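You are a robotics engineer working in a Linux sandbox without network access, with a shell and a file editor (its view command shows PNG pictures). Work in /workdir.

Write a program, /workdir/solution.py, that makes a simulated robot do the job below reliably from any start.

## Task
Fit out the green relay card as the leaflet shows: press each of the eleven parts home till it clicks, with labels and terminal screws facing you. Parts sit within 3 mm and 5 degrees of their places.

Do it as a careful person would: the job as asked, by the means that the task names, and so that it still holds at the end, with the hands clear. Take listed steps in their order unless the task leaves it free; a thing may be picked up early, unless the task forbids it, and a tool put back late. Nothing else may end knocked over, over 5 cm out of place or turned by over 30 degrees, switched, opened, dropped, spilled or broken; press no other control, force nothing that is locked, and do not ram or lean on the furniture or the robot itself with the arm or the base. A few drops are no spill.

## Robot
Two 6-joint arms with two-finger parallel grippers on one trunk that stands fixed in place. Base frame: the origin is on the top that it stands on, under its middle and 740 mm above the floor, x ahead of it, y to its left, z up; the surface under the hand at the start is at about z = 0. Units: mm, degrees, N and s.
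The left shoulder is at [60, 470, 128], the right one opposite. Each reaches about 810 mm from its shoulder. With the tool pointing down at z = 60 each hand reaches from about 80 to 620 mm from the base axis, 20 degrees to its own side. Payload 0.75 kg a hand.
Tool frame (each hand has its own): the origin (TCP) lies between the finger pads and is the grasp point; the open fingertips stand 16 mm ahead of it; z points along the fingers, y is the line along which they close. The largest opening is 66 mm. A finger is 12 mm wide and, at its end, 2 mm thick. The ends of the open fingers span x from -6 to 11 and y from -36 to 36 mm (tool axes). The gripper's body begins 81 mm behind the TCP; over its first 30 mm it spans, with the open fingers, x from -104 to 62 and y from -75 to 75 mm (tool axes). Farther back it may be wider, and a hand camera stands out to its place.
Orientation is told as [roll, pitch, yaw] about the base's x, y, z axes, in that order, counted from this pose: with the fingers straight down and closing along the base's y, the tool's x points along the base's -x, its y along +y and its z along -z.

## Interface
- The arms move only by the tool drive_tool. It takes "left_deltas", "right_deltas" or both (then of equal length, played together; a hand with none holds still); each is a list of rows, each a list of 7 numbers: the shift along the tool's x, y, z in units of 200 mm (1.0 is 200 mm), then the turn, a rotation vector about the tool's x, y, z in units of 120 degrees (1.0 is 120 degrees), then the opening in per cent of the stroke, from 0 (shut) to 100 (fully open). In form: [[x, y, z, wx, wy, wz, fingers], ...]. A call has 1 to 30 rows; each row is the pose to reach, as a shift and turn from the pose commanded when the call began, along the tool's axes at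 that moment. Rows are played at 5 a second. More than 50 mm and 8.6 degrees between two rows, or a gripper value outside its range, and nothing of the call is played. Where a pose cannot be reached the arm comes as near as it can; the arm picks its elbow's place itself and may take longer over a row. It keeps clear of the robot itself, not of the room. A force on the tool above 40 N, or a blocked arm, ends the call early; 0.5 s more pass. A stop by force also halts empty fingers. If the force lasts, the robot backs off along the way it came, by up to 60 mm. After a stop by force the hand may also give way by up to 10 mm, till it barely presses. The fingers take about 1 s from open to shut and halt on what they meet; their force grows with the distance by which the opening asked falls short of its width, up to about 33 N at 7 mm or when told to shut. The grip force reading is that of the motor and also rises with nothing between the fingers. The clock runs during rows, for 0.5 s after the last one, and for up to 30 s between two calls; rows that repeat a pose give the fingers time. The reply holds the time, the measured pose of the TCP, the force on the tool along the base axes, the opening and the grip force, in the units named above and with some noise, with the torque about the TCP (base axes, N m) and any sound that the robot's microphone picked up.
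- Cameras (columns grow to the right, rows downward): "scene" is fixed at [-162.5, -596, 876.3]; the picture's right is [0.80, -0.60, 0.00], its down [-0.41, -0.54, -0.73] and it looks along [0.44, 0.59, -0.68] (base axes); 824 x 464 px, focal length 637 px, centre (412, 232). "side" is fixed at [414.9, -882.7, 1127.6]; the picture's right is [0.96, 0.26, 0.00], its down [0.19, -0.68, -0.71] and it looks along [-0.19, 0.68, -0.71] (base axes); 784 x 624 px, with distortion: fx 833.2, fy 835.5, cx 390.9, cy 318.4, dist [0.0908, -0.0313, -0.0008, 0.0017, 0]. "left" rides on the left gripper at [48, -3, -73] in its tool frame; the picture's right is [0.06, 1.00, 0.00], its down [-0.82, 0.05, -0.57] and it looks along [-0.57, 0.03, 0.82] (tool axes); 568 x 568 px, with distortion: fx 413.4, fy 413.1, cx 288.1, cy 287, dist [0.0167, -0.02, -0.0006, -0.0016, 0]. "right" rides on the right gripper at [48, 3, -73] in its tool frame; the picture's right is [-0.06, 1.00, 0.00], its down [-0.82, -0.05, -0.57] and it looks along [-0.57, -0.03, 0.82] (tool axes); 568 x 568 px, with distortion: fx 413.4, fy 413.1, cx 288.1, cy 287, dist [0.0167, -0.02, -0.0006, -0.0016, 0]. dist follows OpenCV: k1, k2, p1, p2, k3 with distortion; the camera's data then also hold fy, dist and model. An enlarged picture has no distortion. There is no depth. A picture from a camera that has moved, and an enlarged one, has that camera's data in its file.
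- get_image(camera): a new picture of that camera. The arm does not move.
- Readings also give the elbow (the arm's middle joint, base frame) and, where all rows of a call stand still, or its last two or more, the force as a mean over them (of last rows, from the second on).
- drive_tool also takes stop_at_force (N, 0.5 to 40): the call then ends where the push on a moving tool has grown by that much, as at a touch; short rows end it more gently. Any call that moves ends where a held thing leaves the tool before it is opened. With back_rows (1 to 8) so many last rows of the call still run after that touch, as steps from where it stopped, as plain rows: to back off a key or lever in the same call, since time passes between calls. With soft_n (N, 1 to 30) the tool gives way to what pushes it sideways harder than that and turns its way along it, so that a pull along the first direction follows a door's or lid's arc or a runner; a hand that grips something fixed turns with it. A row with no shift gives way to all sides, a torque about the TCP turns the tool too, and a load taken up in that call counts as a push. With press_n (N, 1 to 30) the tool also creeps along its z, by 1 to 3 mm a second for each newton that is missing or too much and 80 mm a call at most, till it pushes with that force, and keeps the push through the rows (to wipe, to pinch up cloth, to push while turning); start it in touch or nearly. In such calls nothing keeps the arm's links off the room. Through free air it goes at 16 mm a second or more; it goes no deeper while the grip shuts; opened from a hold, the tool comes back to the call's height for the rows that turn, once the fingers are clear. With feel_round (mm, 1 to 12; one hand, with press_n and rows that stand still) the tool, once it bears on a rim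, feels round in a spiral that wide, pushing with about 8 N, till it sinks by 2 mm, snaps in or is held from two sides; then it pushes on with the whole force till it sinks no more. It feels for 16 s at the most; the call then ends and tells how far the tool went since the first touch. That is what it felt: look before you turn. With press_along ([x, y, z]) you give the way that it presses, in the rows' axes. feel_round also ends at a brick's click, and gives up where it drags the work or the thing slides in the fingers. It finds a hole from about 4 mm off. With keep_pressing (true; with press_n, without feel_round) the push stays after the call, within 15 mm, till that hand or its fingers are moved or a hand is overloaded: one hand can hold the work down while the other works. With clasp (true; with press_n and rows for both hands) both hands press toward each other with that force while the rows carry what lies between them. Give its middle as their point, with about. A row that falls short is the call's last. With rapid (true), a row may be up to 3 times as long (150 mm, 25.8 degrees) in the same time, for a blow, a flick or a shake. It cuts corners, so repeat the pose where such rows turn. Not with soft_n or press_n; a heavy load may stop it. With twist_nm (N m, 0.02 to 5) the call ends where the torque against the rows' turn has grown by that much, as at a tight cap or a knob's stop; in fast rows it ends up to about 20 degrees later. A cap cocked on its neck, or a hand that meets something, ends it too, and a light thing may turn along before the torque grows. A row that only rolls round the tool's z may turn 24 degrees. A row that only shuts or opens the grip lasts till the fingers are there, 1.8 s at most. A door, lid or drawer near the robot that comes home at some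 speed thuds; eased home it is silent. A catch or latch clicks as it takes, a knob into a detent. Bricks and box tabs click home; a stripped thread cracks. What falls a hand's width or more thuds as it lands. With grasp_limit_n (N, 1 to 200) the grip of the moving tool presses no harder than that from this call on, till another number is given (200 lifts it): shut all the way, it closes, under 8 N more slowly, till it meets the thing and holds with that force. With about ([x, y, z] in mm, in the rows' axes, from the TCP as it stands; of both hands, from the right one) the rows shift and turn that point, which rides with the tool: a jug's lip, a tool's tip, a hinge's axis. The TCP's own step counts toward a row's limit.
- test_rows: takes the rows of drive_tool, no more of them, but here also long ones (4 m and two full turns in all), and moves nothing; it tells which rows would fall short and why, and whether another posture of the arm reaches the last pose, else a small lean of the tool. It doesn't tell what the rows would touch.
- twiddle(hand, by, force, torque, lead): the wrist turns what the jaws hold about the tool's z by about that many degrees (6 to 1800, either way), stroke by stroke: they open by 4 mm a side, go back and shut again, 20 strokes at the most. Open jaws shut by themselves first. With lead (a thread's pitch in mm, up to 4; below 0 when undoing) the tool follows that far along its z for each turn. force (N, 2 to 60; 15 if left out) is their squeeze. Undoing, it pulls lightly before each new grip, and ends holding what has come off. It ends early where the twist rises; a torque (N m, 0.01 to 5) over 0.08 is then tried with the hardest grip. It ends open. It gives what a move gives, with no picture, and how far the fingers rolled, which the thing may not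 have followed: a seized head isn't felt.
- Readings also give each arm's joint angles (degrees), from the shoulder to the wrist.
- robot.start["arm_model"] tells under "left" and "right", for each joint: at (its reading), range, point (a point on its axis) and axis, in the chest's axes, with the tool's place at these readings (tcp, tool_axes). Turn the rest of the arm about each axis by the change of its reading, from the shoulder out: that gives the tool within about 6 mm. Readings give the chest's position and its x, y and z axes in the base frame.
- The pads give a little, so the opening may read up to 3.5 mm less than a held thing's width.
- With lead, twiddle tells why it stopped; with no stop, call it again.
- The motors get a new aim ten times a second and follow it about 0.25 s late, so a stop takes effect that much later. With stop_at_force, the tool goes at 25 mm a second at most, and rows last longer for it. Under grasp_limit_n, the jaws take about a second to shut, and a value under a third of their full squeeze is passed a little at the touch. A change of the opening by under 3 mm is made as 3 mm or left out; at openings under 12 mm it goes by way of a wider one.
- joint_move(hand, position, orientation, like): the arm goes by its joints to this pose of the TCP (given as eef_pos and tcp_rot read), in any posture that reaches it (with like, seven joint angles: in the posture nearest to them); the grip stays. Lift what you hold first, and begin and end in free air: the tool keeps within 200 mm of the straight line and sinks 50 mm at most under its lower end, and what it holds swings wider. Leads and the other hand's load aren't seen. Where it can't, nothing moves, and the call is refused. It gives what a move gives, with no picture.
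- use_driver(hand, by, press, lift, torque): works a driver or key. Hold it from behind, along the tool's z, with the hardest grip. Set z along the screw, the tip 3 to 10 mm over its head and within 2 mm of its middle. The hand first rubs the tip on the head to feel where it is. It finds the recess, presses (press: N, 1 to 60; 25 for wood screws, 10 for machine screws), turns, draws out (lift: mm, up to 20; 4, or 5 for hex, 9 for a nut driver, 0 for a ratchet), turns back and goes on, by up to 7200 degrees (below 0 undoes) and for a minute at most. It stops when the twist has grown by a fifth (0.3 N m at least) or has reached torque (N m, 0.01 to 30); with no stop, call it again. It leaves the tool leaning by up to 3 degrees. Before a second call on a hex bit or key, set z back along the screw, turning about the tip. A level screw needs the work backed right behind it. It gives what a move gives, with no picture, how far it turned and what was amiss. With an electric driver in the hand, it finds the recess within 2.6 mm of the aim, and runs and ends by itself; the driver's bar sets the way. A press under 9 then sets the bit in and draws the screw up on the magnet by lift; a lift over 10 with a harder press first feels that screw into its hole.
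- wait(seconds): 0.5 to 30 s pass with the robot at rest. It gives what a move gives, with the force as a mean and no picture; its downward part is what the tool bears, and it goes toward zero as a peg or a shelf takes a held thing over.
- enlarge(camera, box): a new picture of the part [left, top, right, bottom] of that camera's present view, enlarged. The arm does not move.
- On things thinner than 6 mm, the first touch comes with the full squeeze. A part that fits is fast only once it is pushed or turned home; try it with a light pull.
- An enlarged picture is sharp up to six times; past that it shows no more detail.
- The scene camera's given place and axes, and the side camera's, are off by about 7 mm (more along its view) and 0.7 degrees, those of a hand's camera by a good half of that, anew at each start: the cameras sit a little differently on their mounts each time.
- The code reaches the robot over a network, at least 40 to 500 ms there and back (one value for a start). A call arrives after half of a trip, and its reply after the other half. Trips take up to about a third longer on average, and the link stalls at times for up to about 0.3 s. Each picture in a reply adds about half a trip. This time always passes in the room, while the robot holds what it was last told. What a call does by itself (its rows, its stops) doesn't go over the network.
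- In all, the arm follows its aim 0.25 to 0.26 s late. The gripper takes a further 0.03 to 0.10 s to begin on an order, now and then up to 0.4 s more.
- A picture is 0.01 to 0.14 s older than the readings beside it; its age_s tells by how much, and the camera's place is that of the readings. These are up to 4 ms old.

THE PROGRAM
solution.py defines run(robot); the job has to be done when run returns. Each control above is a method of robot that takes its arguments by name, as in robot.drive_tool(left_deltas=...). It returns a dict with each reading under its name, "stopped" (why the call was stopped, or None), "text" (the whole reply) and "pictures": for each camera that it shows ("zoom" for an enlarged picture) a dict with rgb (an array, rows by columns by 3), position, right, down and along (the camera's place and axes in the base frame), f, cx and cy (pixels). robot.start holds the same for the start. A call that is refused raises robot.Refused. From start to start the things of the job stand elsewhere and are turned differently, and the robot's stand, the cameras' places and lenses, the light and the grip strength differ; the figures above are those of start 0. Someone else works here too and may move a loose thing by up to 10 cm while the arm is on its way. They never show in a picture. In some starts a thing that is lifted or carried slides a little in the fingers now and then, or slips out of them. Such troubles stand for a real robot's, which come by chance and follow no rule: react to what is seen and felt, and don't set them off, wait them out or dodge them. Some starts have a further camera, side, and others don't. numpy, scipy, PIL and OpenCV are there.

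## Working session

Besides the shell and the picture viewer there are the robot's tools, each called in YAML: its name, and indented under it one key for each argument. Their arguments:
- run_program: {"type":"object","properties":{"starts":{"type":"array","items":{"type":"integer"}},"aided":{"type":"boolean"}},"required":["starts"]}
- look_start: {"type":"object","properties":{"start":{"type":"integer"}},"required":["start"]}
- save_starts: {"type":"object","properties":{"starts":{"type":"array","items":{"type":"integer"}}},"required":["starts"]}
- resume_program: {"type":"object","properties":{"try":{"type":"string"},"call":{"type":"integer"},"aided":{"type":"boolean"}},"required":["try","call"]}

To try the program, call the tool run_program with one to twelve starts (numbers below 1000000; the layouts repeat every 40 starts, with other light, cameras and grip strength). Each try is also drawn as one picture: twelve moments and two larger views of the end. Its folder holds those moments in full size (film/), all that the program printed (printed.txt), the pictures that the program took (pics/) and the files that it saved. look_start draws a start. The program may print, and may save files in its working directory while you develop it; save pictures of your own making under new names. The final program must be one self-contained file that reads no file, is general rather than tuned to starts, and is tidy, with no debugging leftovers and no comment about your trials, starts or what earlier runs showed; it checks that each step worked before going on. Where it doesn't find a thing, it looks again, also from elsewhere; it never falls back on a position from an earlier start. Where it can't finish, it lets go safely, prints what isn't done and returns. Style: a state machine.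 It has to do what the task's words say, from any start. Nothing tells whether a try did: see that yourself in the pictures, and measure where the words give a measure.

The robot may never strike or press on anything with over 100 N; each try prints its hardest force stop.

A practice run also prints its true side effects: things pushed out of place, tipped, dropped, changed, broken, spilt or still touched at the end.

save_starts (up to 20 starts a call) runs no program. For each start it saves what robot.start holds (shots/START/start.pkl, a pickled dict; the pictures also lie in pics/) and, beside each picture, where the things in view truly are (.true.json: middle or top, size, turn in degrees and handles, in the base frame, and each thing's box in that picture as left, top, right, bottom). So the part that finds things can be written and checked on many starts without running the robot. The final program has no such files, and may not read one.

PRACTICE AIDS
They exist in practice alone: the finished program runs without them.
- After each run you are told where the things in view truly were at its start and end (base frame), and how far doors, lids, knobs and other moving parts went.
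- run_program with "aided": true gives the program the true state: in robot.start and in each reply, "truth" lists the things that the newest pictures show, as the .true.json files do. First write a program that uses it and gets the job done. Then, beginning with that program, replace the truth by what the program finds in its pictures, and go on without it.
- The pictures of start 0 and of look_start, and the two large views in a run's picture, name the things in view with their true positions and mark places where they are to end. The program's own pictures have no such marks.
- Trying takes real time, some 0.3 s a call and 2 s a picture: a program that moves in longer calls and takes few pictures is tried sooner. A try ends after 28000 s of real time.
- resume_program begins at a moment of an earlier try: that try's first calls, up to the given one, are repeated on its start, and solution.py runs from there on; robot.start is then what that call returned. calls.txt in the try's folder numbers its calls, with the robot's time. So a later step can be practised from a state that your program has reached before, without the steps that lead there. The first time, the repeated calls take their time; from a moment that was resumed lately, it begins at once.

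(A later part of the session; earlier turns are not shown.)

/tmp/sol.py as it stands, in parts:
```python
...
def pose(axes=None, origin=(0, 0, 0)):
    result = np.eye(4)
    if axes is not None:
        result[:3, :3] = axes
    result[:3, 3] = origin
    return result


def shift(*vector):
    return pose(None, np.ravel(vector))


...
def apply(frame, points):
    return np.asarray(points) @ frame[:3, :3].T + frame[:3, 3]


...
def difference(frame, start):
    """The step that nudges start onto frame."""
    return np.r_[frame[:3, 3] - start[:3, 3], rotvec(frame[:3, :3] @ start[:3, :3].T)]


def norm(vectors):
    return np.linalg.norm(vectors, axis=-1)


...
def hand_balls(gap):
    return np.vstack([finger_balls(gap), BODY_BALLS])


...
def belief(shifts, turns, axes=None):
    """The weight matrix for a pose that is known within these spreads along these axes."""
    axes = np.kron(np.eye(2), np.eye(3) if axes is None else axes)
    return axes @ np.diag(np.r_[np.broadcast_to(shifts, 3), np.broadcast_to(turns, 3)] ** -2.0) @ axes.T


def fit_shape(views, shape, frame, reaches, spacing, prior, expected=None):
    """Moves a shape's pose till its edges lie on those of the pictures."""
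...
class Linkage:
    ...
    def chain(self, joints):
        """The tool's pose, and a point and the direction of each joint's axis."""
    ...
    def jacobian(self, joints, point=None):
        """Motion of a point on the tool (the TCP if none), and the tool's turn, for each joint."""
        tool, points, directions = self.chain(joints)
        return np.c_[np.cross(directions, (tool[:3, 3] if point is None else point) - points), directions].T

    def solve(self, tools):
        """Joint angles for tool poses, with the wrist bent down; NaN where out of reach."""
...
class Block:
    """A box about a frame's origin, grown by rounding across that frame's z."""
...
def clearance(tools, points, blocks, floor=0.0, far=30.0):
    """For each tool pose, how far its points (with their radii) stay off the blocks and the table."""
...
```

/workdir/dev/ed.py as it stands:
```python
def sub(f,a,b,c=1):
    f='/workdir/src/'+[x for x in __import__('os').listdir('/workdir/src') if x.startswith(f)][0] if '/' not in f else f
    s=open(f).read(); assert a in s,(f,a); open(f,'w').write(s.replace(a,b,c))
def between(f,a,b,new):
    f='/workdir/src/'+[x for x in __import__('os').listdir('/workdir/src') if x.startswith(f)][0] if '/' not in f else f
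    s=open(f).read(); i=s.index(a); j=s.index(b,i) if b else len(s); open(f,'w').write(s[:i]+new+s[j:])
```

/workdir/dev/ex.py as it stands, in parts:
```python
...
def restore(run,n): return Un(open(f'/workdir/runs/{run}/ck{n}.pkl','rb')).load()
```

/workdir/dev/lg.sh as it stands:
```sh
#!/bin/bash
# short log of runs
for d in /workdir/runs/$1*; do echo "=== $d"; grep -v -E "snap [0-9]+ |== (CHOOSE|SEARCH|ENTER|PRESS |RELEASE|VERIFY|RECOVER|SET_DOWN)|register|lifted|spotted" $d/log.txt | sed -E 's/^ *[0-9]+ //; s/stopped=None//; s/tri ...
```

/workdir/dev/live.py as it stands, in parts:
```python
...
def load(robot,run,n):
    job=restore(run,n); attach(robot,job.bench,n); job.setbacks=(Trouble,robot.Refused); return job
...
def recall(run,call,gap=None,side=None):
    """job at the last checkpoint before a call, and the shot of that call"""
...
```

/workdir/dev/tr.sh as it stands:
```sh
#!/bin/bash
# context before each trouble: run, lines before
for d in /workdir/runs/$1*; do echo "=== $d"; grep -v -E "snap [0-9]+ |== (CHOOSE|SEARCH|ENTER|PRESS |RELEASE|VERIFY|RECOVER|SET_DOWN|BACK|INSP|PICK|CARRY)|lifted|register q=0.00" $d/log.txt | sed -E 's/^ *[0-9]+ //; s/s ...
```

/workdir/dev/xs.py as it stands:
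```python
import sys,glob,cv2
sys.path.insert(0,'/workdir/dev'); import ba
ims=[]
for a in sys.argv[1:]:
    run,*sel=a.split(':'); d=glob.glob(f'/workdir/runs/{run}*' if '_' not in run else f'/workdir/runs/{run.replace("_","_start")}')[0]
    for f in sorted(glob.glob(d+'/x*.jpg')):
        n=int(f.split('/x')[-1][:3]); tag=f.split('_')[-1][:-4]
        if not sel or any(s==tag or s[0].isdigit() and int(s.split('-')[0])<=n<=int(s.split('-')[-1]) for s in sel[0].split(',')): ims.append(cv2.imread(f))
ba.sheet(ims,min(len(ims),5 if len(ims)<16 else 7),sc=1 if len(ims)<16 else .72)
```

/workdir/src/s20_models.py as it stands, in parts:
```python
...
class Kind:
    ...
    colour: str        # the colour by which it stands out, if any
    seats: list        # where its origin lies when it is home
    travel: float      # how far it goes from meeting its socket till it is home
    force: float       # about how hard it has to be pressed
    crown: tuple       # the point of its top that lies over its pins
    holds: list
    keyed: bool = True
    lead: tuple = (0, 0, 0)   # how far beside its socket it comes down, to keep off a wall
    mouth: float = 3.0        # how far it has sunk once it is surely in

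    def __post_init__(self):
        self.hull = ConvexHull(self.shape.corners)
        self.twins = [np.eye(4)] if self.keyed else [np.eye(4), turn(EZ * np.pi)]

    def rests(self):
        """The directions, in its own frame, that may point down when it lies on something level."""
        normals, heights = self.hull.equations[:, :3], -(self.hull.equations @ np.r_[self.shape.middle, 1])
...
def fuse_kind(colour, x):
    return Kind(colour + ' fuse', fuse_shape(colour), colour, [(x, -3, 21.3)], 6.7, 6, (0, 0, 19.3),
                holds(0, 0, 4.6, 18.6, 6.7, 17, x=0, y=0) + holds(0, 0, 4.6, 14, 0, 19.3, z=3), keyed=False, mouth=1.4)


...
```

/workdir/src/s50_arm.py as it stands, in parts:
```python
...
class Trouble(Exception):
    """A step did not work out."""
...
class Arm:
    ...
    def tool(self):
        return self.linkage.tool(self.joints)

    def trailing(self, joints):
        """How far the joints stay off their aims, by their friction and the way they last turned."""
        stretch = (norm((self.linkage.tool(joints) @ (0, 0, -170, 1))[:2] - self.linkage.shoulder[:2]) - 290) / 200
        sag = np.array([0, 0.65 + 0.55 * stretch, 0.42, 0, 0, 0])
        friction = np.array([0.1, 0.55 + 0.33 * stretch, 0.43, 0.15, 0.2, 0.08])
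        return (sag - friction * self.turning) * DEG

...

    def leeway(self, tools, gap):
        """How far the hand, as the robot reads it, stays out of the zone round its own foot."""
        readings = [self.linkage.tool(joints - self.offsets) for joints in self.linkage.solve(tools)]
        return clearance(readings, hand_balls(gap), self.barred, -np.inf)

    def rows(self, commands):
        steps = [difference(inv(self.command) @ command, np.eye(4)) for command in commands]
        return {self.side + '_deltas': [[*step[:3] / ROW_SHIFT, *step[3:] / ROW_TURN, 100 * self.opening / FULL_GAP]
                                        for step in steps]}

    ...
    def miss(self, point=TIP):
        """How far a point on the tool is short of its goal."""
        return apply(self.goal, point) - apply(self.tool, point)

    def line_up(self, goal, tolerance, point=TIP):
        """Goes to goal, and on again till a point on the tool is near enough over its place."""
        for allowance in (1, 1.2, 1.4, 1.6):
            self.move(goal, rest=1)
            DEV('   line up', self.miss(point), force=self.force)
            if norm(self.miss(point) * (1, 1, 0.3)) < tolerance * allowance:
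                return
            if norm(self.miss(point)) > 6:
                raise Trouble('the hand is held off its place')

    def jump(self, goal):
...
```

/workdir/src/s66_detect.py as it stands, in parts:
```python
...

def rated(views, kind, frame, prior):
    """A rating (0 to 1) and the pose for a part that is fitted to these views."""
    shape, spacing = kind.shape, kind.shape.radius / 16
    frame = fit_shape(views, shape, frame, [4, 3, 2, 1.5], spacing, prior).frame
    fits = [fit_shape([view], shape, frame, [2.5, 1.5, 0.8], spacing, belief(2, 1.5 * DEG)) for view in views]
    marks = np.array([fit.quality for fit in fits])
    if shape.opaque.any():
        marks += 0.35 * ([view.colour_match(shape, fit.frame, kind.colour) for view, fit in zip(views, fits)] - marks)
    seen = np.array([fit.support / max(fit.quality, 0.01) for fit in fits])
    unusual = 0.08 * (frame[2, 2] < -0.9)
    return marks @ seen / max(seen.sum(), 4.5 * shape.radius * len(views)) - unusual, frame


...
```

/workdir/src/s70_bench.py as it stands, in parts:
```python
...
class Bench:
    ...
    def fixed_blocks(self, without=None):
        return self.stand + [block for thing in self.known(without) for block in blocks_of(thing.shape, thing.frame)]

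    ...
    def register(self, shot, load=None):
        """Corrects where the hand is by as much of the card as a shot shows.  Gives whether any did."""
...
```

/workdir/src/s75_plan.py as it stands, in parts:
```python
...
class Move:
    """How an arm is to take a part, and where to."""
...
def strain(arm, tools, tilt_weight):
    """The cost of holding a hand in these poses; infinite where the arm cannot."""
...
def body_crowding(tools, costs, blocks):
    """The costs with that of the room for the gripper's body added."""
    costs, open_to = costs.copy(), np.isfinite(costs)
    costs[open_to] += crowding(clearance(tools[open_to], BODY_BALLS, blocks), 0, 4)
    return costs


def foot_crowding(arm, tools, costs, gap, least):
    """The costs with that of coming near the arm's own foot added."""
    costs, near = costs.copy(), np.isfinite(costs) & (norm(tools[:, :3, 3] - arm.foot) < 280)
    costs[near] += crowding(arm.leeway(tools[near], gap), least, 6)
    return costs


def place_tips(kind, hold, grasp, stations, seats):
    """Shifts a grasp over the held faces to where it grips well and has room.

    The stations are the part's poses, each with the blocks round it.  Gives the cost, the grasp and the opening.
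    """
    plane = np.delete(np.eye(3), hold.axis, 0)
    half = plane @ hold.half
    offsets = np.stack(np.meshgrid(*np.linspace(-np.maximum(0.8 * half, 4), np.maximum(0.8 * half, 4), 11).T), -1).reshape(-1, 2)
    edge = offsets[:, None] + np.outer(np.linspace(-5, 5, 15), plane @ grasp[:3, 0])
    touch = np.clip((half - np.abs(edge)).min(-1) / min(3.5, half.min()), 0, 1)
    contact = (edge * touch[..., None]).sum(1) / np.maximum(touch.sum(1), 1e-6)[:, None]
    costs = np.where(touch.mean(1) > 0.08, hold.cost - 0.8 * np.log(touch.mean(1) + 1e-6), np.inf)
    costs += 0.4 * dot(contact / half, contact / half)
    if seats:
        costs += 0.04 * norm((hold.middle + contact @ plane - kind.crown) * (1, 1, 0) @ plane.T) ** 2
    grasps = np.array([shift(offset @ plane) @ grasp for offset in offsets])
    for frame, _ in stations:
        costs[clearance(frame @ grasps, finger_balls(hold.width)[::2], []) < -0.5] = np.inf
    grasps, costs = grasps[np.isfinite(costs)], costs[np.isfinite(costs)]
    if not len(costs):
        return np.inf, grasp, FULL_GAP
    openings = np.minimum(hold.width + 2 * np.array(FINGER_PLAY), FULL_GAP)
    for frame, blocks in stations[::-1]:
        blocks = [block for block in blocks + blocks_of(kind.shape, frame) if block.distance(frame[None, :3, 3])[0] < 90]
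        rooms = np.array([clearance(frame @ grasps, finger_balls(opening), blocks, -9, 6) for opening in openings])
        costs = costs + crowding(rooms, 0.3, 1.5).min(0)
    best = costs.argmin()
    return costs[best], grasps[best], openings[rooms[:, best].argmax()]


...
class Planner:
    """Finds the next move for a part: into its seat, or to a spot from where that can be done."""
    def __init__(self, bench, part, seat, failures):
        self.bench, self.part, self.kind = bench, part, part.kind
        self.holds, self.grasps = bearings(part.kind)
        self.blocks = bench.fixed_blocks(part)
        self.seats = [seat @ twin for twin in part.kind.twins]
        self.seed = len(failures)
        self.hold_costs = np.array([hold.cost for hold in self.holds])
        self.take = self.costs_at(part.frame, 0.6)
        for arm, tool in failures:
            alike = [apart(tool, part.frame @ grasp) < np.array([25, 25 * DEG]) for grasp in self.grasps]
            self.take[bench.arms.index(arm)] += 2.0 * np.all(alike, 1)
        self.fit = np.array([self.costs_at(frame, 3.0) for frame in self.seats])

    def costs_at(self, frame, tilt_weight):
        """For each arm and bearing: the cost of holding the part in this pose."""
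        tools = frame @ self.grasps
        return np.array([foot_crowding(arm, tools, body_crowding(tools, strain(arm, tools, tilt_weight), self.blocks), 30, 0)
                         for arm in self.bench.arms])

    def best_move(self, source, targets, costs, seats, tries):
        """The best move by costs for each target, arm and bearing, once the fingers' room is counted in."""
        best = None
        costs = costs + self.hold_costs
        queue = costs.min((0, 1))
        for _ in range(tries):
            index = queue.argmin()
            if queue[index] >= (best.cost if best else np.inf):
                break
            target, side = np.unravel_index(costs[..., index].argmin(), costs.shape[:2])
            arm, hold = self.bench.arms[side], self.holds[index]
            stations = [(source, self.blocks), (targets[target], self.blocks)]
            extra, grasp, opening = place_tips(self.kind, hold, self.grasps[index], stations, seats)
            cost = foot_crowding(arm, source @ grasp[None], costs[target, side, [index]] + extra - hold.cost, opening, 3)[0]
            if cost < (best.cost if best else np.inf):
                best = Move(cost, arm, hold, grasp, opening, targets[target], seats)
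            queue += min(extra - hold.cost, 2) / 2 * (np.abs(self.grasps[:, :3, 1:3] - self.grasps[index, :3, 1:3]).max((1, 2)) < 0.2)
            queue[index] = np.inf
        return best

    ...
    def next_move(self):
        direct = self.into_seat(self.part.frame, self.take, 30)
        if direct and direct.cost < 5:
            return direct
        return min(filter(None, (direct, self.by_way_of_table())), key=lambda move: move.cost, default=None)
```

run_program:
  starts: [0,3,15,4]

```text
start 0: the program ran to its end; ended at 672 s after 379 calls; force stops 0; side effects: none; picture: runs/029_start0/film.png
truly, at the start (base frame, mm): plug-in relay middle [412.0, 376.0, 21.0], turned -79.0 degrees; plug-in relay middle [170.0, 252.0, 21.0], turned 99.0 degrees; plug-in relay middle [200.0, 390.0, 21.0], turned -32.0 degrees; timer module middle [345.0, 341.0, 24.0], turned 84.0 degrees; processor module middle [376.0, 270.0, 11.0], turned 11.0 degrees; orange terminal block middle [366.0, -32.0, 12.0], turned -176.0 degrees; green terminal block middle [141.0, -98.0, 8.0], turned -123.0 degrees; grey terminal block middle [242.0, -202.0, 12.0], turned -157.0 degrees; red fuse middle [122.0, -1.0, 3.0], turned 149.0 degrees; beige fuse middle [167.0, -162.0, 3.0], turned -67.0 degrees; fuse cover middle [377.0, 117.0, 16.0], turned 30.0 degrees; clogged element middle [390.0, -440.0, 18.0], turned 90.0 degrees; leaflet middle [541.0, -560.0, 133.0], turned -90.0 degrees; scrap tray middle [280.0, -365.0, 15.0], turned -90.0 degrees; parts holder middle [310.0, -135.0, 7.0], turned -90.0 degrees
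truly, at the end (base frame, mm): plug-in relay middle [310.0, -17.0, 41.0], turned -90.0 degrees; plug-in relay middle [310.0, 99.0, 41.0], turned -90.0 degrees; plug-in relay middle [310.0, 157.0, 41.0], turned -90.0 degrees; timer module middle [310.0, 41.0, 44.0], turned -90.0 degrees; processor module middle [252.0, 15.0, 27.0], turned -90.0 degrees; orange terminal block middle [189.0, 155.0, 31.0], turned -90.0 degrees; green terminal block middle [318.0, 465.0, 8.0], turned 175.0 degrees; grey terminal block middle [189.0, 5.0, 31.0], turned -89.0 degrees; red fuse middle [252.0, 144.0, 31.0], turned -90.0 degrees; beige fuse middle [252.0, 119.0, 31.0], turned 91.0 degrees; fuse cover middle [252.0, 132.0, 32.0], turned 90.0 degrees; clogged element middle [390.0, -440.0, 18.0], turned 90.0 degrees; scrap tray middle [280.0, -365.0, 15.0], turned -90.0 degrees; leaflet middle [541.0, -560.0, 133.0], turned -90.0 degrees; parts holder middle [310.0, -135.0, 7.0], turned -90.0 degrees
green terminal block: the hand was stopped on its way: stopped in row 21 (left hand): the held thing left the tool; the commanded pose is now the measured one
green terminal block: the hand was stopped on its way: stopped in row 6 (left hand): the held thing left the tool; the commanded pose is now the measured one
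green terminal block: it no longer lies as it did
Not fitted: green terminal block

start 3: the program ran to its end; ended at 713 s after 415 calls; force stops 0; side effects: none; picture: runs/029_start3/film.png
truly, at the start (base frame, mm): plug-in relay middle [214.0, 320.0, 21.0], turned 154.0 degrees; plug-in relay middle [96.0, 327.0, 21.0], turned -58.0 degrees; plug-in relay middle [324.0, 365.0, 21.0], turned 114.0 degrees; timer module middle [390.0, 27.0, 24.0], turned -128.0 degrees; processor module middle [375.0, 441.0, 11.0], turned -170.0 degrees; orange terminal block middle [432.0, -195.0, 12.0], turned -7.0 degrees; green terminal block middle [117.0, -218.0, 8.0], turned -64.0 degrees; grey terminal block middle [532.0, -207.0, 12.0], turned 90.0 degrees; red fuse middle [318.0, -235.0, 3.0], turned 107.0 degrees; beige fuse middle [319.0, -96.0, 3.0], turned 150.0 degrees; fuse cover middle [391.0, -296.0, 16.0], turned -116.0 degrees; parts holder middle [274.0, -141.0, 7.0], turned -86.0 degrees; leaflet middle [552.0, 62.0, 133.0], turned -90.0 degrees; scrap tray middle [280.0, -365.0, 15.0], turned -90.0 degrees
truly, at the end (base frame, mm): plug-in relay middle [310.0, 99.0, 41.0], turned -90.0 degrees; plug-in relay middle [310.0, 157.0, 41.0], turned -90.0 degrees; plug-in relay middle [310.0, -17.0, 41.0], turned -90.0 degrees; timer module middle [310.0, 41.0, 44.0], turned -90.0 degrees; processor module middle [252.0, 15.0, 27.0], turned -90.0 degrees; orange terminal block middle [190.0, 155.0, 31.0], turned -92.0 degrees; green terminal block middle [189.0, 90.0, 31.0], turned -90.0 degrees; grey terminal block middle [189.0, 5.0, 31.0], turned -90.0 degrees; red fuse middle [252.0, 144.0, 31.0], turned 90.0 degrees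; beige fuse middle [252.0, 119.0, 31.0], turned 90.0 degrees; fuse cover middle [252.0, 132.0, 32.0], turned -90.0 degrees; clogged element middle [390.0, -440.0, 18.0], turned 90.0 degrees; scrap tray middle [280.0, -365.0, 15.0], turned -90.0 degrees; leaflet middle [541.0, -560.0, 133.0], turned -90.0 degrees; parts holder middle [274.0, -141.0, 7.0], turned -86.0 degrees
All eleven parts are home.

start 15: the program ran to its end; ended at 836 s after 434 calls; force stops 0; side effects: none; picture: runs/029_start15/film.png
truly, at the start (base frame, mm): plug-in relay middle [376.0, 300.0, 21.0], turned 121.0 degrees; plug-in relay middle [86.0, 348.0, 21.0], turned 75.0 degrees; plug-in relay middle [372.0, 96.0, 21.0], turned 32.0 degrees; timer module middle [128.0, 138.0, 24.0], turned -89.0 degrees; processor module middle [384.0, 180.0, 11.0], turned 134.0 degrees; orange terminal block middle [121.0, -123.0, 12.0], turned -109.0 degrees; green terminal block middle [413.0, 56.0, 8.0], turned 137.0 degrees; grey terminal block middle [328.0, -216.0, 12.0], turned -157.0 degrees; red fuse middle [216.0, -194.0, 3.0], turned -161.0 degrees; beige fuse middle [434.0, -212.0, 3.0], turned 130.0 degrees; fuse cover middle [419.0, -293.0, 16.0], turned -138.0 degrees; leaflet middle [541.0, -560.0, 133.0], turned -90.0 degrees; clogged element middle [390.0, -440.0, 18.0], turned 90.0 degrees; leaflet middle [541.0, 70.0, 133.0], turned -90.0 degrees; scrap tray middle [280.0, -365.0, 15.0], turned -90.0 degrees; parts holder middle [310.0, -135.0, 7.0], turned -90.0 degrees
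truly, at the end (base frame, mm): plug-in relay middle [310.0, 99.0, 41.0], turned -90.0 degrees; plug-in relay middle [86.0, 348.0, 21.0], turned 75.0 degrees; plug-in relay middle [310.0, -17.0, 41.0], turned -90.0 degrees; timer module middle [310.0, 41.0, 44.0], turned -90.0 degrees; processor module middle [252.0, 15.0, 27.0], turned -90.0 degrees; orange terminal block middle [189.0, 155.0, 31.0], turned -90.0 degrees; green terminal block middle [189.0, 90.0, 31.0], turned -90.0 degrees; grey terminal block middle [189.0, 5.0, 31.0], turned -90.0 degrees; red fuse middle [252.0, 145.0, 31.0], turned -90.0 degrees; beige fuse middle [252.0, 119.0, 31.0], turned 90.0 degrees; fuse cover middle [252.0, 132.0, 32.0], turned -90.0 degrees; clogged element middle [390.0, -440.0, 18.0], turned 90.0 degrees; scrap tray middle [280.0, -365.0, 15.0], turned -90.0 degrees; leaflet middle [541.0, -560.0, 133.0], turned -90.0 degrees; parts holder middle [310.0, -135.0, 7.0], turned -90.0 degrees
red fuse: it has slid too far in the fingers
relay: the fingers have no room to take it
relay: the fingers have no room to take it
relay: the fingers have no room to take it
relay: it no longer lies as it did
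relay: it is not where it was thought to be
Not fitted: relay

start 4: the program ran to its end; ended at 774 s after 442 calls; force stops 0; side effects: none; picture: runs/029_start4/film.png
truly, at the start (base frame, mm): plug-in relay middle [135.0, 112.0, 21.0], turned 176.0 degrees; plug-in relay middle [198.0, 282.0, 21.0], turned -74.0 degrees; plug-in relay middle [384.0, 388.0, 21.0], turned -166.0 degrees; timer module middle [399.0, 332.0, 24.0], turned -153.0 degrees; processor module middle [464.0, 105.0, 11.0], turned -88.0 degrees; orange terminal block middle [415.0, 1.0, 12.0], turned 112.0 degrees; green terminal block middle [224.0, -166.0, 8.0], turned -21.0 degrees; grey terminal block middle [74.0, -61.0, 12.0], turned 70.0 degrees; red fuse middle [410.0, 154.0, 3.0], turned 11.0 degrees; beige fuse middle [342.0, -187.0, 3.0], turned 129.0 degrees; fuse cover middle [412.0, -215.0, 16.0], turned -158.0 degrees; parts holder middle [360.0, -85.0, 7.0], turned -90.0 degrees; leaflet middle [591.0, 120.0, 133.0], turned -90.0 degrees; scrap tray middle [330.0, -315.0, 15.0], turned -90.0 degrees; clogged element middle [440.0, -390.0, 18.0], turned 90.0 degrees
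truly, at the end (base frame, mm): plug-in relay middle [360.0, 207.0, 41.0], turned -90.0 degrees; plug-in relay middle [360.0, 149.0, 41.0], turned -90.0 degrees; plug-in relay middle [360.0, 33.0, 41.0], turned -90.0 degrees; timer module middle [360.0, 91.0, 44.0], turned -90.0 degrees; processor module middle [302.0, 65.0, 27.0], turned -90.0 degrees; orange terminal block middle [239.0, 205.0, 31.0], turned -90.0 degrees; green terminal block middle [239.0, 140.0, 31.0], turned -90.0 degrees; grey terminal block middle [239.0, 55.0, 31.0], turned -90.0 degrees; red fuse middle [302.0, 195.0, 31.0], turned -89.0 degrees; beige fuse middle [302.0, 169.0, 31.0], turned -90.0 degrees; fuse cover middle [302.0, 182.0, 32.0], turned 90.0 degrees; clogged element middle [440.0, -390.0, 18.0], turned 90.0 degrees; scrap tray middle [330.0, -315.0, 15.0], turned -90.0 degrees; leaflet middle [591.0, -510.0, 133.0], turned -90.0 degrees
fuse cover: the hand is held off its place
relay: the hand was stopped on its way: stopped in row 7 (left hand): the held thing left the tool; the commanded pose is now the measured one
All eleven parts are home.
```

```bash
cd /workdir; bash dev/tr.sh 029 7 1; grep -h "JUMP" runs/029*/log.txt | cut -c1-200 | head
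```

```text
=== /workdir/runs/029_start0
#311 inspect green t [0.82 0.58 0.58 0.52] [142.9 -108.0 8.5 | 50.0 -91.2 -92.8] moved=[2.8 0.03]
#311 move left 2.85 False [0.0 16.7 18.6 | 83.7 -83.7 58.6] 34.32 [337.0 356.7 -0.9 | 2.1 64.2 164.5]
#316 pregrasp 0.95 [1.3 1.3 -1.1 | -0.6 -1.5 -0.7]
#318    line up [-0.76 -1.98 -0.34] force=[-1.10 -0.80 1.20]
#319    line up [-0.71 0.49 -0.33] force=[0.30 6.0 -0.80]
#320 down [-0.88 -0.45 0.07] further=0 force=[0.20 0.40 1.30]
#321 shut 19.20 32.60 [-0.80 -0.37 0.47] width=20.32
#325 TROUBLE  on its way: stopped in row 21 (left hand): the held thing left the tool; the commanded pose is now the measured one
#328 spotted green t 0.76 [336.3 345.9 7.8 | 2.4 123.6 126.9]
#331 inspect green t [0.87 0.68 0.64 0.63] [335.6 345.8 8.1 | 3.0 122.7 128.1] moved=[0.88 0.02]
#331 move left 3.16 True [0.0 14.7 27.7 | 107.3 -107.3 33.8] 34.32 [183.0 87.6 18.7 | 0.0 0.0 -89.8]
#334 pregrasp 0.95 [2.3 0.3 1.8 | -1.9 0.3 0.3]
#336    line up [-1.89 0.12 0.14] force=[-2.9 0.20 -0.10]
#337    line up [-1.55 0.04 0.09] force=[0.10 -0.40 0.40]
#338 down [-1.20 -0.43 0.05] further=0 force=[0.50 0.90 0.80]
#339 shut 19.10 33.60 [-0.98 -0.44 0.58] width=20.32
#343 TROUBLE  on its way: stopped in row 6 (left hand): the held thing left the tool; the commanded pose is now the measured one
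#346 spotted green t 0.79 [332.5 422.6 10.4 | -6.2 -129.5 121.2]
#349 inspect green t [0.84 0.68 0.61 0.51] [332.1 423.2 9.9 | -6.0 -127.2 123.1] moved=[0.86 0.03]
#349 move left 2.93 True [0.0 -10.9 26.6 | -104.1 -104.1 -37.9] 34.32 [183.0 87.6 18.7 | 0.0 0.0 -89.8]
#353 pregrasp 0.07 [-0.2 -2.8 -0.9 | 0.1 -0.1 0.6]
#353 TROUBLE it no longer lies as it did
#356 register q=0.91  tool=[1.1 -0.3 0.8 | 0.0 0.2 0.1]
=== /workdir/runs/029_start15
#108 rocked [-1.7 1.0 -1.3 | 0.3 0.1 -0.1] force=[0.20 0.70 8.1] gap=17.80
#109    press 3.00 [-0.03 0.00 0.02] force=[0.50 -0.80 8.6] gap=17.80 
#110    press 8.00 [0.01 -1.22 -0.82] force=[0.90 -0.30 13.5] gap=17.80 
#111    press 12.00 [0.20 -6.3 -7.2] force=[0.80 0.60 13.7] gap=17.80 
#111 pressed False [8.3 -0.8 -8.5 | -0.5 -0.9 0.7]
#113 register q=0.92  tool=[0.1 0.1 0.0 | -0.0 0.0 -0.0]
#113 in hand 0.94 29 first=0.58 slip=[17.3 0.4 -1.4 | -0.9 55.2 0.4] gap=17.80
#113 TROUBLE it has slid too far in the fingers
#116 set down [0.19 -0.12 -0.14] force=[0.80 1.30 0.90]
--
#224    line up [-0.92 -0.89 -0.47] force=[1.80 -0.30 1.80]
#225    line up [-0.50 -1.15 0.33] force=[-1.40 3.4 -0.20]
#227   SOUND heard: snap
#227    press 14.00 [0.10 0.55 -1.29] force=[-2.7 5.1 20.0] gap=0.00 
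#231 register q=0.85  tool=[-0.1 0.0 -0.1 | -0.0 -0.0 -0.0]
#231 seat 0.96 [0.1 -0.2 -0.2 | -0.3 0.2 0.0]
#234 inspect relay [0.80 0.52 0.51 0.50] [87.3 349.7 -0.1 | -0.0 -0.0 74.6] moved=[0.86 3.1]
#234 TROUBLE the fingers have no room to take it
#237 inspect relay [0.80 0.52 0.49 0.49] [87.2 349.6 -0.1 | -0.1 0.0 74.6] moved=[0.20 0.00]
#237 TROUBLE the fingers have no room to take it
#240 inspect relay [0.81 0.54 0.53 0.49] [87.4 349.8 -0.1 | -0.1 0.0 74.6] moved=[0.31 0.00]
#240 TROUBLE the fingers have no room to take it
#243 inspect relay [0.84 0.60 0.49 0.48] [377.5 299.0 -1.6 | 0.0 0.2 120.8] moved=[1.67 0.04]
--
#258 pressed True [-0.5 -0.4 -0.2 | 0.1 -0.0 0.0]
#262 register q=0.89  tool=[-0.0 -0.2 0.0 | -0.0 0.0 -0.1]
#262 seat 0.86 [-0.2 1.1 -0.3 | 1.6 -0.1 -0.3]
#265 register q=0.84  tool=[-0.1 0.2 -0.1 | -0.0 0.0 0.0]
#265 inspect relay [0.83 0.51 0.44 0.43] [373.2 96.1 -0.6 | -0.2 -0.2 31.2] moved=[0.50 0.02]
#265 move left 0.23 True [2.0 0.0 43.7 | 0.0 175.0 0.0] 41.50 [310.3 -17.2 20.0 | -0.0 -0.0 -90.4]
#268 pregrasp 0.05 [0.1 0.1 0.1 | -0.0 0.0 -0.0]
#268 TROUBLE it no longer lies as it did
#271 register q=0.97  tool=[0.5 -0.2 0.0 | 0.1 0.2 0.0]
#271 inspect relay [0.21 0.20 0.19 0.17] [376.7 90.9 54.1 | 179.8 -0.9 -1.7] moved=[13.4 3.1]
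#271 TROUBLE it is not where it was thought to be
#274 spotted relay 0.83 [408.4 158.2 -1.8 | -0.1 -0.0 22.7]
=== /workdir/runs/029_start3
=== /workdir/runs/029_start4
#165 pregrasp 0.96 [-0.4 -0.9 -1.7 | 0.1 -0.4 -0.1]
#167    line up [0.61 -0.04 0.72] force=[0.70 0.60 1.00]
#168 down [-0.74 0.17 0.22] further=0 force=[0.20 0.30 1.40]
#169 shut 32.20 32.90 [-0.75 0.16 0.72] width=33.00
#173 register q=0.90  tool=[1.6 -0.0 0.6 | 0.2 0.0 -0.0]
#173 in hand 0.96 4 first=0.96 slip=[-1.8 0.1 1.5 | -0.5 -1.2 -0.1] gap=32.20
#174    line up [-2.3 -1.14 -8.4] force=[3.3 7.0 1.90]
#174 TROUBLE the hand is held off its place
#177 set down [-0.29 -0.44 -0.25] force=[0.90 -1.30 8.6]
--
#236 register q=0.80  tool=[0.6 -0.5 0.7 | 0.3 -0.2 -0.0]
#236 inspect relay [0.73 0.54 0.48 0.47] [194.9 282.4 -0.1 | -0.1 0.0 -75.1] moved=[0.63 0.00]
#236 move left 0.23 True [3.5 0.0 43.5 | 0.0 180.0 0.0] 41.50 [355.5 148.4 20.0 | -0.0 0.0 -90.5]
#239 pregrasp 0.83 [0.1 -0.7 -0.4 | -1.0 0.3 0.0]
#241    line up [0.04 -0.56 -0.17] force=[-0.30 0.30 1.90]
#242 down [0.11 -0.72 0.43] further=0 force=[-0.20 -0.40 1.40]
#243 shut 26.60 32.90 [0.37 -0.67 1.17] width=27.50
#247 TROUBLE  on its way: stopped in row 7 (left hand): the held thing left the tool; the commanded pose is now the measured one
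#252 spotted relay 0.56 [253.9 303.9 11.3 | -20.8 -117.5 114.3]
```

```bash
cd /workdir; bash dev/lg.sh 029_start15 140 | sed -n '/^#9[0-9] /,/^#113/p' | head -40;  bash dev/lg.sh 029_start15 140 | sed -n '/^#20[0-9] /,/^#231/p'; bash dev/lg.sh 029_start4 140 | sed -n '/^#16[0-9] /,/^#177/p'; sed -n '170,175p' runs/029_start4/calls.txt | cut -c1-200; grep -E "^17[0-4] " runs/029_start4/plays.txt | cut -c1-400
```

```text
#90 shut 17.80 32.80 [0.23 -0.01 -3.3] width=18.60
#91 == CARRY red fuse
#94 in hand 0.73 29 first=0.65 slip=[-3.7 -0.4 3.4 | 0.1 -3.2 0.2] gap=17.80
#95    line up [1.85 -0.09 0.50] force=[2.4 4.4 -0.30]
#96    line up [1.49 -0.10 0.21] force=[-1.30 -1.20 -1.50]
#97    line up [1.18 -0.27 -0.17] force=[-1.30 -4.0 -0.40]
#98 enter [-0.5 1.0 2.3 | -0.1 -0.0 0.0] force=[0.00 0.90 1.90]
#99 rocked [-0.8 0.9 -0.6 | 0.2 0.1 0.0] force=[0.10 1.80 4.6] gap=17.80
#100    press 3.00 [0.01 0.05 -0.42] force=[0.40 1.20 6.8] gap=17.80 
#101    press 8.00 [0.25 -0.93 -2.3] force=[0.70 1.30 11.1] gap=17.80 
#102    press 12.00 [0.24 -2.4 -3.9] force=[1.70 2.0 18.3] gap=17.80 
#102 pressed False [3.3 -0.8 -4.5 | -0.4 -0.3 0.3]
#102 == BACK_OUT red fuse
#104 in hand 0.53 29 first=0.53 slip=[0.3 0.1 0.1 | -0.0 0.1 0.0] gap=17.80
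#105    line up [-0.71 0.74 0.83] force=[-2.2 -5.7 0.80]
#106    line up [-0.61 0.64 0.63] force=[-0.30 -0.60 -0.70]
#107 enter [-0.9 1.0 1.6 | 0.0 -0.1 0.3] force=[-0.20 1.00 2.2]
#108 rocked [-1.7 1.0 -1.3 | 0.3 0.1 -0.1] force=[0.20 0.70 8.1] gap=17.80
#109    press 3.00 [-0.03 0.00 0.02] force=[0.50 -0.80 8.6] gap=17.80 
#110    press 8.00 [0.01 -1.22 -0.82] force=[0.90 -0.30 13.5] gap=17.80 
#111    press 12.00 [0.20 -6.3 -7.2] force=[0.80 0.60 13.7] gap=17.80 
#111 pressed False [8.3 -0.8 -8.5 | -0.5 -0.9 0.7]
#111 == BACK_OUT red fuse
#113 in hand 0.94 29 first=0.58 slip=[17.3 0.4 -1.4 | -0.9 55.2 0.4] gap=17.80
#200 down [0.58 0.03 -0.01] further=0 force=[0.40 -0.10 1.30]
#201 shut 31.90 33.00 [0.66 0.36 1.67] width=33.00
#202 == CARRY fuse cover
#205 in hand 0.87 4 first=0.87 slip=[-1.0 -0.3 -1.9 | 0.8 -0.9 -0.2] gap=31.90
#206    line up [0.08 -0.05 0.98] force=[-3.1 -6.8 -0.70]
#207 enter [0.8 1.0 9.9 | 0.1 -0.1 0.2] force=[0.30 0.40 1.90]
#208 rocked [0.3 1.7 1.4 | -0.1 0.4 0.2] force=[0.60 2.8 5.7] gap=31.90
#209    press 11.00 [-0.07 -0.28 -0.08] force=[5.1 16.1 5.9] gap=31.90 
#210    press 16.00 [-0.01 -0.16 -0.28] force=[1.80 5.7 17.5] gap=31.90 
#211    press 20.00 [-0.01 -0.16 -0.28] force=[6.9 20.1 12.4] gap=31.90 
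#211 pressed False [-0.3 -1.8 1.1 | -0.1 -0.2 0.2]
#215 seat 0.87 [0.1 -0.3 1.5 | -0.1 -0.3 0.0]
#215 == INSPECT fuse cover
#218 inspect fuse cover [0.90 0.66 0.66 0.54] [252.7 131.8 17.7 | -0.6 -0.3 -90.7] moved=[0.32 0.01]
#218 == PRESS_AGAIN fuse cover
#224    line up [-0.92 -0.89 -0.47] force=[1.80 -0.30 1.80]
#225    line up [-0.50 -1.15 0.33] force=[-1.40 3.4 -0.20]
#227   SOUND heard: snap
#227    press 14.00 [0.10 0.55 -1.29] force=[-2.7 5.1 20.0] gap=0.00 
#231 seat 0.96 [0.1 -0.2 -0.2 | -0.3 0.2 0.0]
#162 inspect fuse cover [0.78 0.68 0.67 0.41] [407.0 -215.3 -1.1 | 0.3 -0.4 21.6] moved=[1.65 0.01]
#162 == PICK fuse cover
#162 move right 2.23 True [12.3 0.0 29.5 | 0.0 -145.0 0.0] 47.00 [297.8 181.9 16.0 | -0.0 0.0 -90.5]
#165 pregrasp 0.96 [-0.4 -0.9 -1.7 | 0.1 -0.4 -0.1]
#167    line up [0.61 -0.04 0.72] force=[0.70 0.60 1.00]
#168 down [-0.74 0.17 0.22] further=0 force=[0.20 0.30 1.40]
#169 shut 32.20 32.90 [-0.75 0.16 0.72] width=33.00
#170 == CARRY fuse cover
#173 in hand 0.96 4 first=0.96 slip=[-1.8 0.1 1.5 | -0.5 -1.2 -0.1] gap=32.20
#174    line up [-2.3 -1.14 -8.4] force=[3.3 7.0 1.90]
#174 TROUBLE the hand is held off its place
#177 set down [-0.29 -0.44 -0.25] force=[0.90 -1.30 8.6]
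170 298.6 s drive_tool
171 305.3 s drive_tool
172 306.1 s joint_move
173 306.2 s enlarge
174 307.7 s drive_tool
175 311.2 s drive_tool
170 {"side": "right", "cmd": [0.5561576096085348, 0.7767972593428797, 0.9807128179244783, 0.1669488656059567, 1.8938466863124193, 0.18629549592589528], "read": [0.5559964125700424, 0.8148608448010853, 0.9964158172808582, 0.16620060838136583, 1.885498820031803, 0.18277624636691625], "turning": [-0.08088942405135742, -1.0, -1.0, 1.0, 1.0, 1.0], "force": [0.9, 0.5, -2.1], "gap": 32.2, "n": 3, "rest":
171 {"side": "right", "cmd": [1.1314476615550841, 0.9201757548709744, 0.7358716258428256, 0.34229190614722416, 0.8983871623818158, 2.5988948008336212], "read": [1.1292877254099958, 0.9238346654826837, 0.7345791348554246, 0.33800350836369536, 0.897712762833812, 2.6047721785756868], "turning": [1.0, 1.0, 1.0, 1.0, -1.0, -1.0], "force": [1.3, -0.8, 4.5], "gap": 32.2, "n": 29, "rest": 0}
174 {"side": "right", "cmd": [1.1253860651443715, 0.8735844708138258, 0.7809519394595464, 0.37336293621770916, 0.8555043364393039, 2.570332858140992], "read": [1.124779271559522, 0.9072077027311969, 0.7781721622584893, 0.37098333223071495, 0.8572920150290099, 2.5725123710945472], "turning": [-1.0, -1.0, 1.0, 1.0, -1.0, -1.0], "force": [3.3, 7.0, 1.9], "gap": 32.2, "n": 2, "rest": 1}
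```

```bash
cd /workdir; for r in 0 3 4 15; do grep -E "== (CARRY|SET_DOWN)|snap [0-9]+ held" runs/029_start$r/log.txt | awk -v r=$r '/==/{f=($0~/CARRY.*fuse/)} /snap/&&f{printf "%s,", $4} END{print " " r}'; done; python dev/xs.py $(for r in 0 3 4 15; do echo -n "029_$r:"; grep -E "== (CARRY|SET_DOWN)|snap [0-9]+ held" runs/029_start$r/log.txt | awk '/==/{f=($0~/CARRY.*fuse/)} /snap/&&f{printf "%s,", $4} END{print "999"}'; done)
```

```text
10,17,21, 0
10,17,21, 3
10,14,19,24, 4
7,8,9,12,19,23, 15
```

View /workdir/v/a.png

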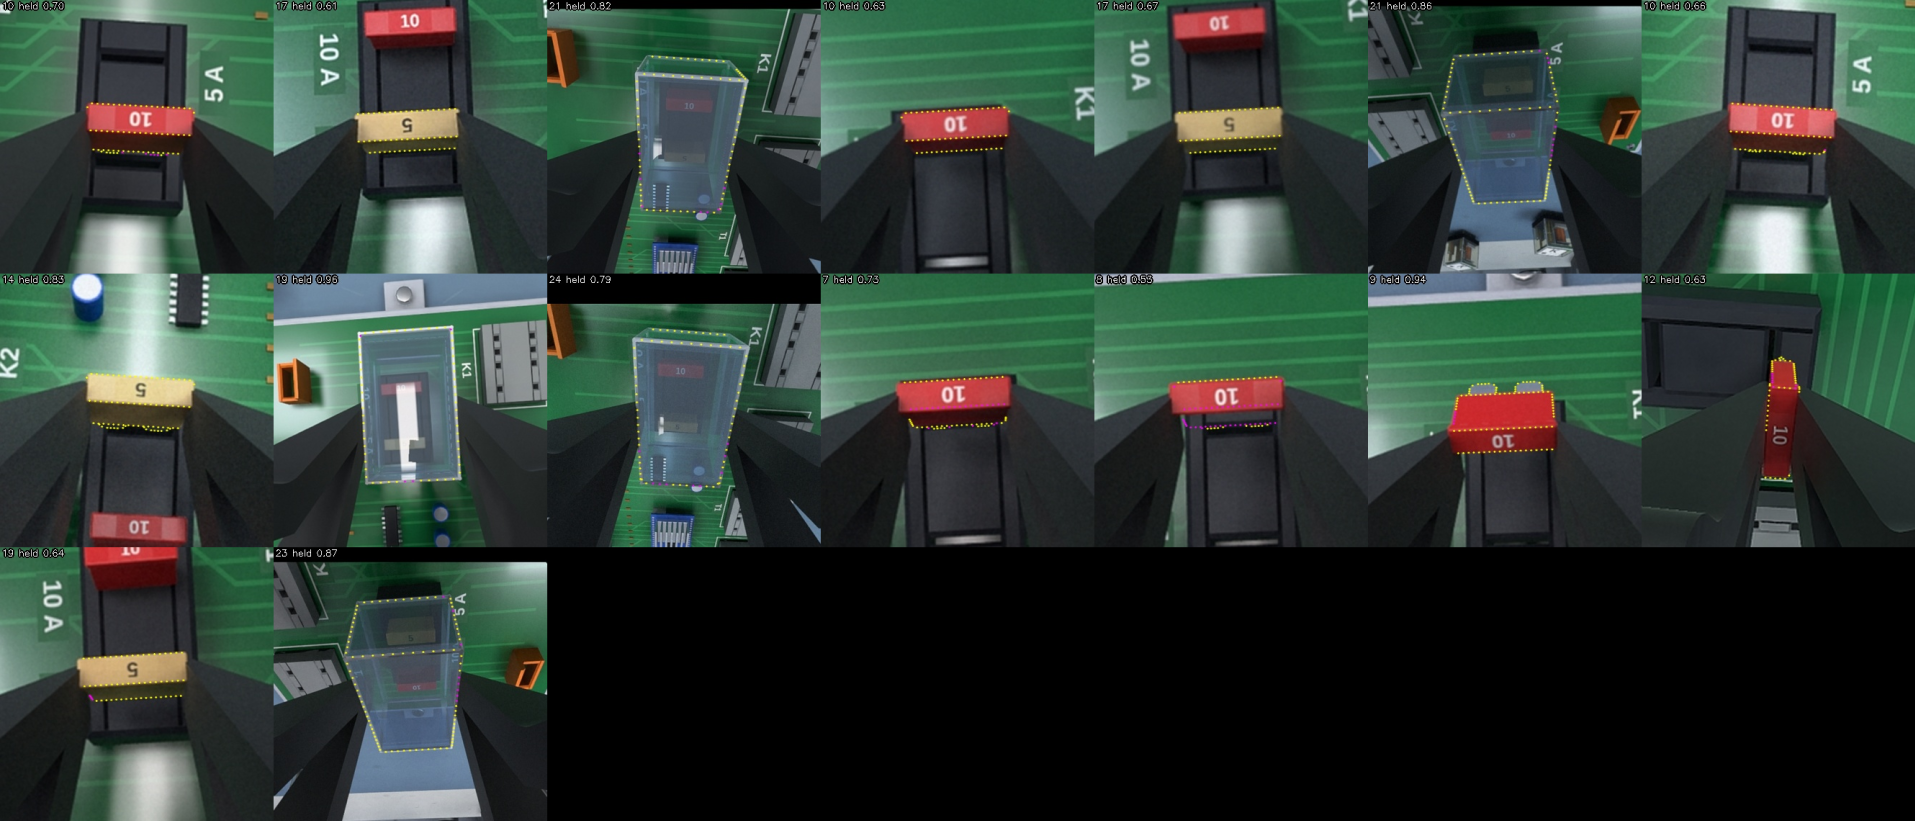

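```bash
cd /workdir/dev; cat > t_sag.py <<'E'
from live import *
from scipy.optimize import least_squares
R=[]
for d in sorted(sum((glob.glob(f'/workdir/runs/{r}_*') for r in sys.argv[1:]),[])):
    job=restore(d.split('/')[-1],0)
    for l in open(d+'/plays.txt'):
        r=json.loads(l.split(' ',1)[1]); L=getattr(job.bench,r['side']).linkage
        q=np.array(r['read']); T,P,D=L.chain(q)
        lever=lambda p:np.cross(p-P,-EZ).__mul__(D).sum(1)
        arms=np.array([lever(P[2])*[1,1,0,0,0,0],lever(P[4])*[1,1,1,0,0,0],lever(P[4]+100*T[:3,2])-lever(P[4]),lever(P[4]+100*T[:3,0])-lever(P[4])]).T/100
        a=getattr(job.bench,r['side']); a.turning=np.array(r['turning'])
        R.append((q-np.array(r['cmd']),np.array(r['turning']),arms,np.array(r['force']),a.trailing(q),L.jacobian(q,apply(T,TIP)),r['n'],r['rest'],int(d.split('start')[-1]),r['side']=='left'))
E,Tn,A,F,M,J,n,rest,st,left=map(np.array,zip(*R)); E=((E+np.pi)%(2*np.pi)-np.pi)/DEG; M=M/DEG
ok=(norm(F)<5)&(n>=2)&(rest>0)|(norm(F)<3)&(n>=3)&(n<9); print(len(E),ok.sum())
Pm=np.zeros_like(E)
for j in range(6):
    def model(p,s): g=A[s,j]@p[:4]; return g-Tn[s,j]*(p[4]+p[5]*np.abs(g))+p[6]
    s=ok&(np.abs(Tn[:,j])==1)
    p=least_squares(lambda p:np.r_[model(p,s)-E[s,j],.02*p,3*p[6]],np.r_[.1,.1,.1,0,.2,.1,0],loss='soft_l1',f_scale=.1).x
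    Pm[:,j]=model(p,slice(None))
    print(j,s.sum(),p.round(3).tolist(),'old',np.percentile(np.abs(M-E)[s,j],[50,90]),'new',np.percentile(np.abs(Pm-E)[s,j],[50,90]),'by start/dir',[round(np.median(((E-Pm)[:,j]*Tn[:,j])[s&(st==k)]),2) for k in np.unique(st)][:8])
for m in(M,Pm):
    e=np.einsum('nij,nj->ni',J,(E-m)*DEG)[ok]*U; print(np.percentile(np.abs(e),[50,90,98],axis=0))
E
python t_sag.py 029 | sed 's/np.float64//g'
```

```text
972 223
0 94 [0.0, 0.0, 0.0, 0.0, 0.17, 0.0, 0.008] old [0.09 0.2 ] new [0.08 0.18] by start/dir [(-0.04), (0.0), (-0.0), (0.02)]
1 215 [0.059, 0.207, 0.039, 0.017, 0.191, 0.566, 0.03] old [0.1  0.23] new [0.1 0.2] by start/dir [(0.01), (-0.01), (0.01), (-0.02)]
2 213 [0.0, 0.164, 0.241, -0.022, 0.339, 0.175, -0.023] old [0.12 0.35] new [0.11 0.31] by start/dir [(0.02), (0.0), (-0.01), (0.0)]
3 160 [0.0, 0.0, 0.496, -0.083, 0.168, 0.028, -0.006] old [0.13 0.39] new [0.12 0.29] by start/dir [(0.05), (-0.02), (-0.01), (-0.0)]
4 218 [0.0, 0.0, 0.097, -0.029, 0.194, 0.562, -0.011] old [0.13 0.34] new [0.12 0.32] by start/dir [(-0.01), (-0.02), (-0.03), (0.03)]
5 168 [0.0, 0.0, 0.0, -0.485, 0.183, -1.143, 0.006] old [0.18 0.38] new [0.17 0.36] by start/dir [(-0.03), (-0.02), (0.0), (0.01)]
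[[0.37 0.45 0.45 0.1  0.09 0.11]
 [0.97 1.21 1.22 0.29 0.26 0.27]
 [1.53 2.09 2.21 0.44 0.36 0.32]]
[[0.34 0.35 0.4  0.1  0.08 0.11]
 [0.95 1.15 1.13 0.26 0.23 0.25]
 [1.48 1.87 2.35 0.41 0.33 0.36]]
```

```bash
cd /workdir/dev; cat > _e.py <<'E'
from ed import *
sub('s50',"friction = np.array([0.1, 0.55 + 0.33 * stretch, 0.43, 0.15, 0.2, 0.08])","friction = np.array([0.16, 0.56 + 0.28 * stretch, 0.43, 0.17, 0.21, 0.14])")
sub('s50',"sag = np.array([0, 0.65 + 0.55 * stretch, 0.42, 0, 0, 0])","sag = np.array([0, 0.67 + 0.52 * stretch, 0.42, 0, 0, 0])")
between('s50','    def leeway','    def rows','''    def barred_at(self, tool):
        """Where the zone round the arm's foot, which the robot bars by its readings, truly lies for a hand near this pose."""
        error = tool @ inv(self.linkage.tool(self.linkage.solve(tool) - self.offsets))
        return [Block(error @ block.frame, block.half, block.rounding + 2) for block in self.barred]

''')
sub('s50',"""            if norm(self.miss(point)) > 6:
                raise Trouble('the hand is held off its place')
""","""            if norm(self.miss(point)) > 4 and norm(self.force) > 14:
                break
        if norm(self.miss(point)) > 4:
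            raise Trouble('the hand is held off its place')
""")
between('s75','def foot_crowding','def place_tips','')
between('s75','        return np.array([foot_crowding','    def best_move','''        return np.array([body_crowding(tools, strain(arm, tools, tilt_weight), self.blocks) for arm in self.bench.arms])

''')
between('s75',"            cost = foot_crowding(","                best = Move(","""            cost = costs[target, side, index] + extra - hold.cost
            allowed = clearance(source @ grasp, hand_balls(opening), arm.barred_at(source @ grasp), -99)[0] > -1
            if allowed and cost < (best.cost if best else np.inf):
""")
sub('s75',"""        self.blocks = bench.fixed_blocks(part)
""","""        nearest = min(bench.arms, key=lambda arm: norm(arm.foot - part.middle))
        self.blocks = bench.fixed_blocks(part)
        if norm(nearest.foot - part.middle) < 300:
            self.blocks += nearest.barred_at(pose(FINGERS_DOWN, part.middle))
""")
sub('s66',"    return marks @ seen / max(seen.sum(), 4.5 * shape.radius * len(views)) - unusual, frame\n",
"""    rating = marks @ seen / max(seen.sum(), 4.5 * shape.radius * len(views)) - unusual
    return rating, fit_shape(views, shape, fits[0].frame, [1.5, 0.8], spacing, prior, start).frame if len(views) == 1 else frame
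""")
sub('s66',"def rated(views, kind, frame, prior):","def rated(views, kind, start, prior):")
sub('s66',"frame = fit_shape(views, shape, frame, [4, 3, 2, 1.5], spacing, prior).frame","frame = fit_shape(views, shape, start, [4, 3, 2, 1.5], spacing, prior).frame")
sub('s20',"    mouth: float = 3.0 ","    stage: tuple = (0, 0, 0)  # how far beside its socket it shows well in the fingers\n    mouth: float = 3.0 ")
sub('s20',"z=3), keyed=False, mouth=1.4)","z=3),\n                keyed=False, stage=(0, -26, 0), mouth=1.4)")
E
python _e.py; cat > t_ck.py <<'E'
from live import *
devlog.ON[0]=False
job=restore(sys.argv[1],int(sys.argv[2])); b=job.bench; p=job.part; print(job.state,p.kind.name,p.middle)
for k in range(3):
    t0=time.time(); m=Planner(b,p,job.seat,[]).next_move()
    if m is None: print('NONE'); break
    print(round(time.time()-t0),m.arm.side,'xyz'[m.hold.axis],[round(np.arccos(-(F@m.grasp)[2,2])/DEG) for F in(p.frame,m.target)],round(m.cost,1),m.seats,apply(m.grasp,TIP),m.opening,m.target[:3,3])
    p.frame=m.target
    if m.seats: break
E
python t_ck.py 029_start15 234; python - <<'E'
from live import *
devlog.ON[0]=False
for c in (94,104):
  job,s=recall('029_start15',c); job.bench.register(s,job.load)
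  k=job.part.kind; st=s.tool@job.load.frame
  for a in (0,-6,6,-15,15,30):
    st=s.tool@pose(rot(EY*a*DEG),TIP)@shift(-TIP)@job.load.frame
    r,f=rated([s],k,st,belief((1.5,.4,1.5),np.array([1,8,1])*DEG,s.tool[:3,:3])); print(c,a,round(r,2),difference(inv(s.tool)@f,job.load.frame)*U)
E
```

```text
State.INSPECT relay [ 87.32 349.74  21.04]
4 left y [30, 30] 1.6 False [-14.2   0.   27. ] 36.5 [252.95 342.66   0.  ]
0 left y [0, 0] 0.2 True [ 0.  0. 27.] 41.5 [311.39 156.76  20.  ]
94 0 0.59 [-0.9  -0.04 -0.8  -0.09  0.48  0.03]
94 -6 0.59 [-0.96 -0.04 -0.77 -0.08  0.32  0.02]
94 6 0.59 [-0.77 -0.04 -0.89 -0.06  0.79 -0.  ]
94 -15 0.58 [-0.96 -0.04 -0.94 -0.09  0.07  0.05]
94 15 0.34 [ 3.33 -0.01  1.34 -0.04 15.32  0.01]
94 30 0.5 [ 6.83 -0.    1.14 -0.03 31.7   0.04]
104 0 0.48 [0.23 0.07 0.08 0.04 0.02 0.12]
104 -6 0.44 [ 0.3   0.06 -0.15  0.02 -0.05  0.09]
104 6 0.38 [1.97 0.02 0.86 0.02 6.38 0.03]
104 -15 0.44 [ 0.6   0.01 -0.89  0.02  0.01  0.03]
104 15 0.35 [ 4.83  0.    1.71 -0.02 15.83  0.04]
104 30 0.32 [ 9.55 -0.09  2.44 -0.18 30.32 -0.06]
```

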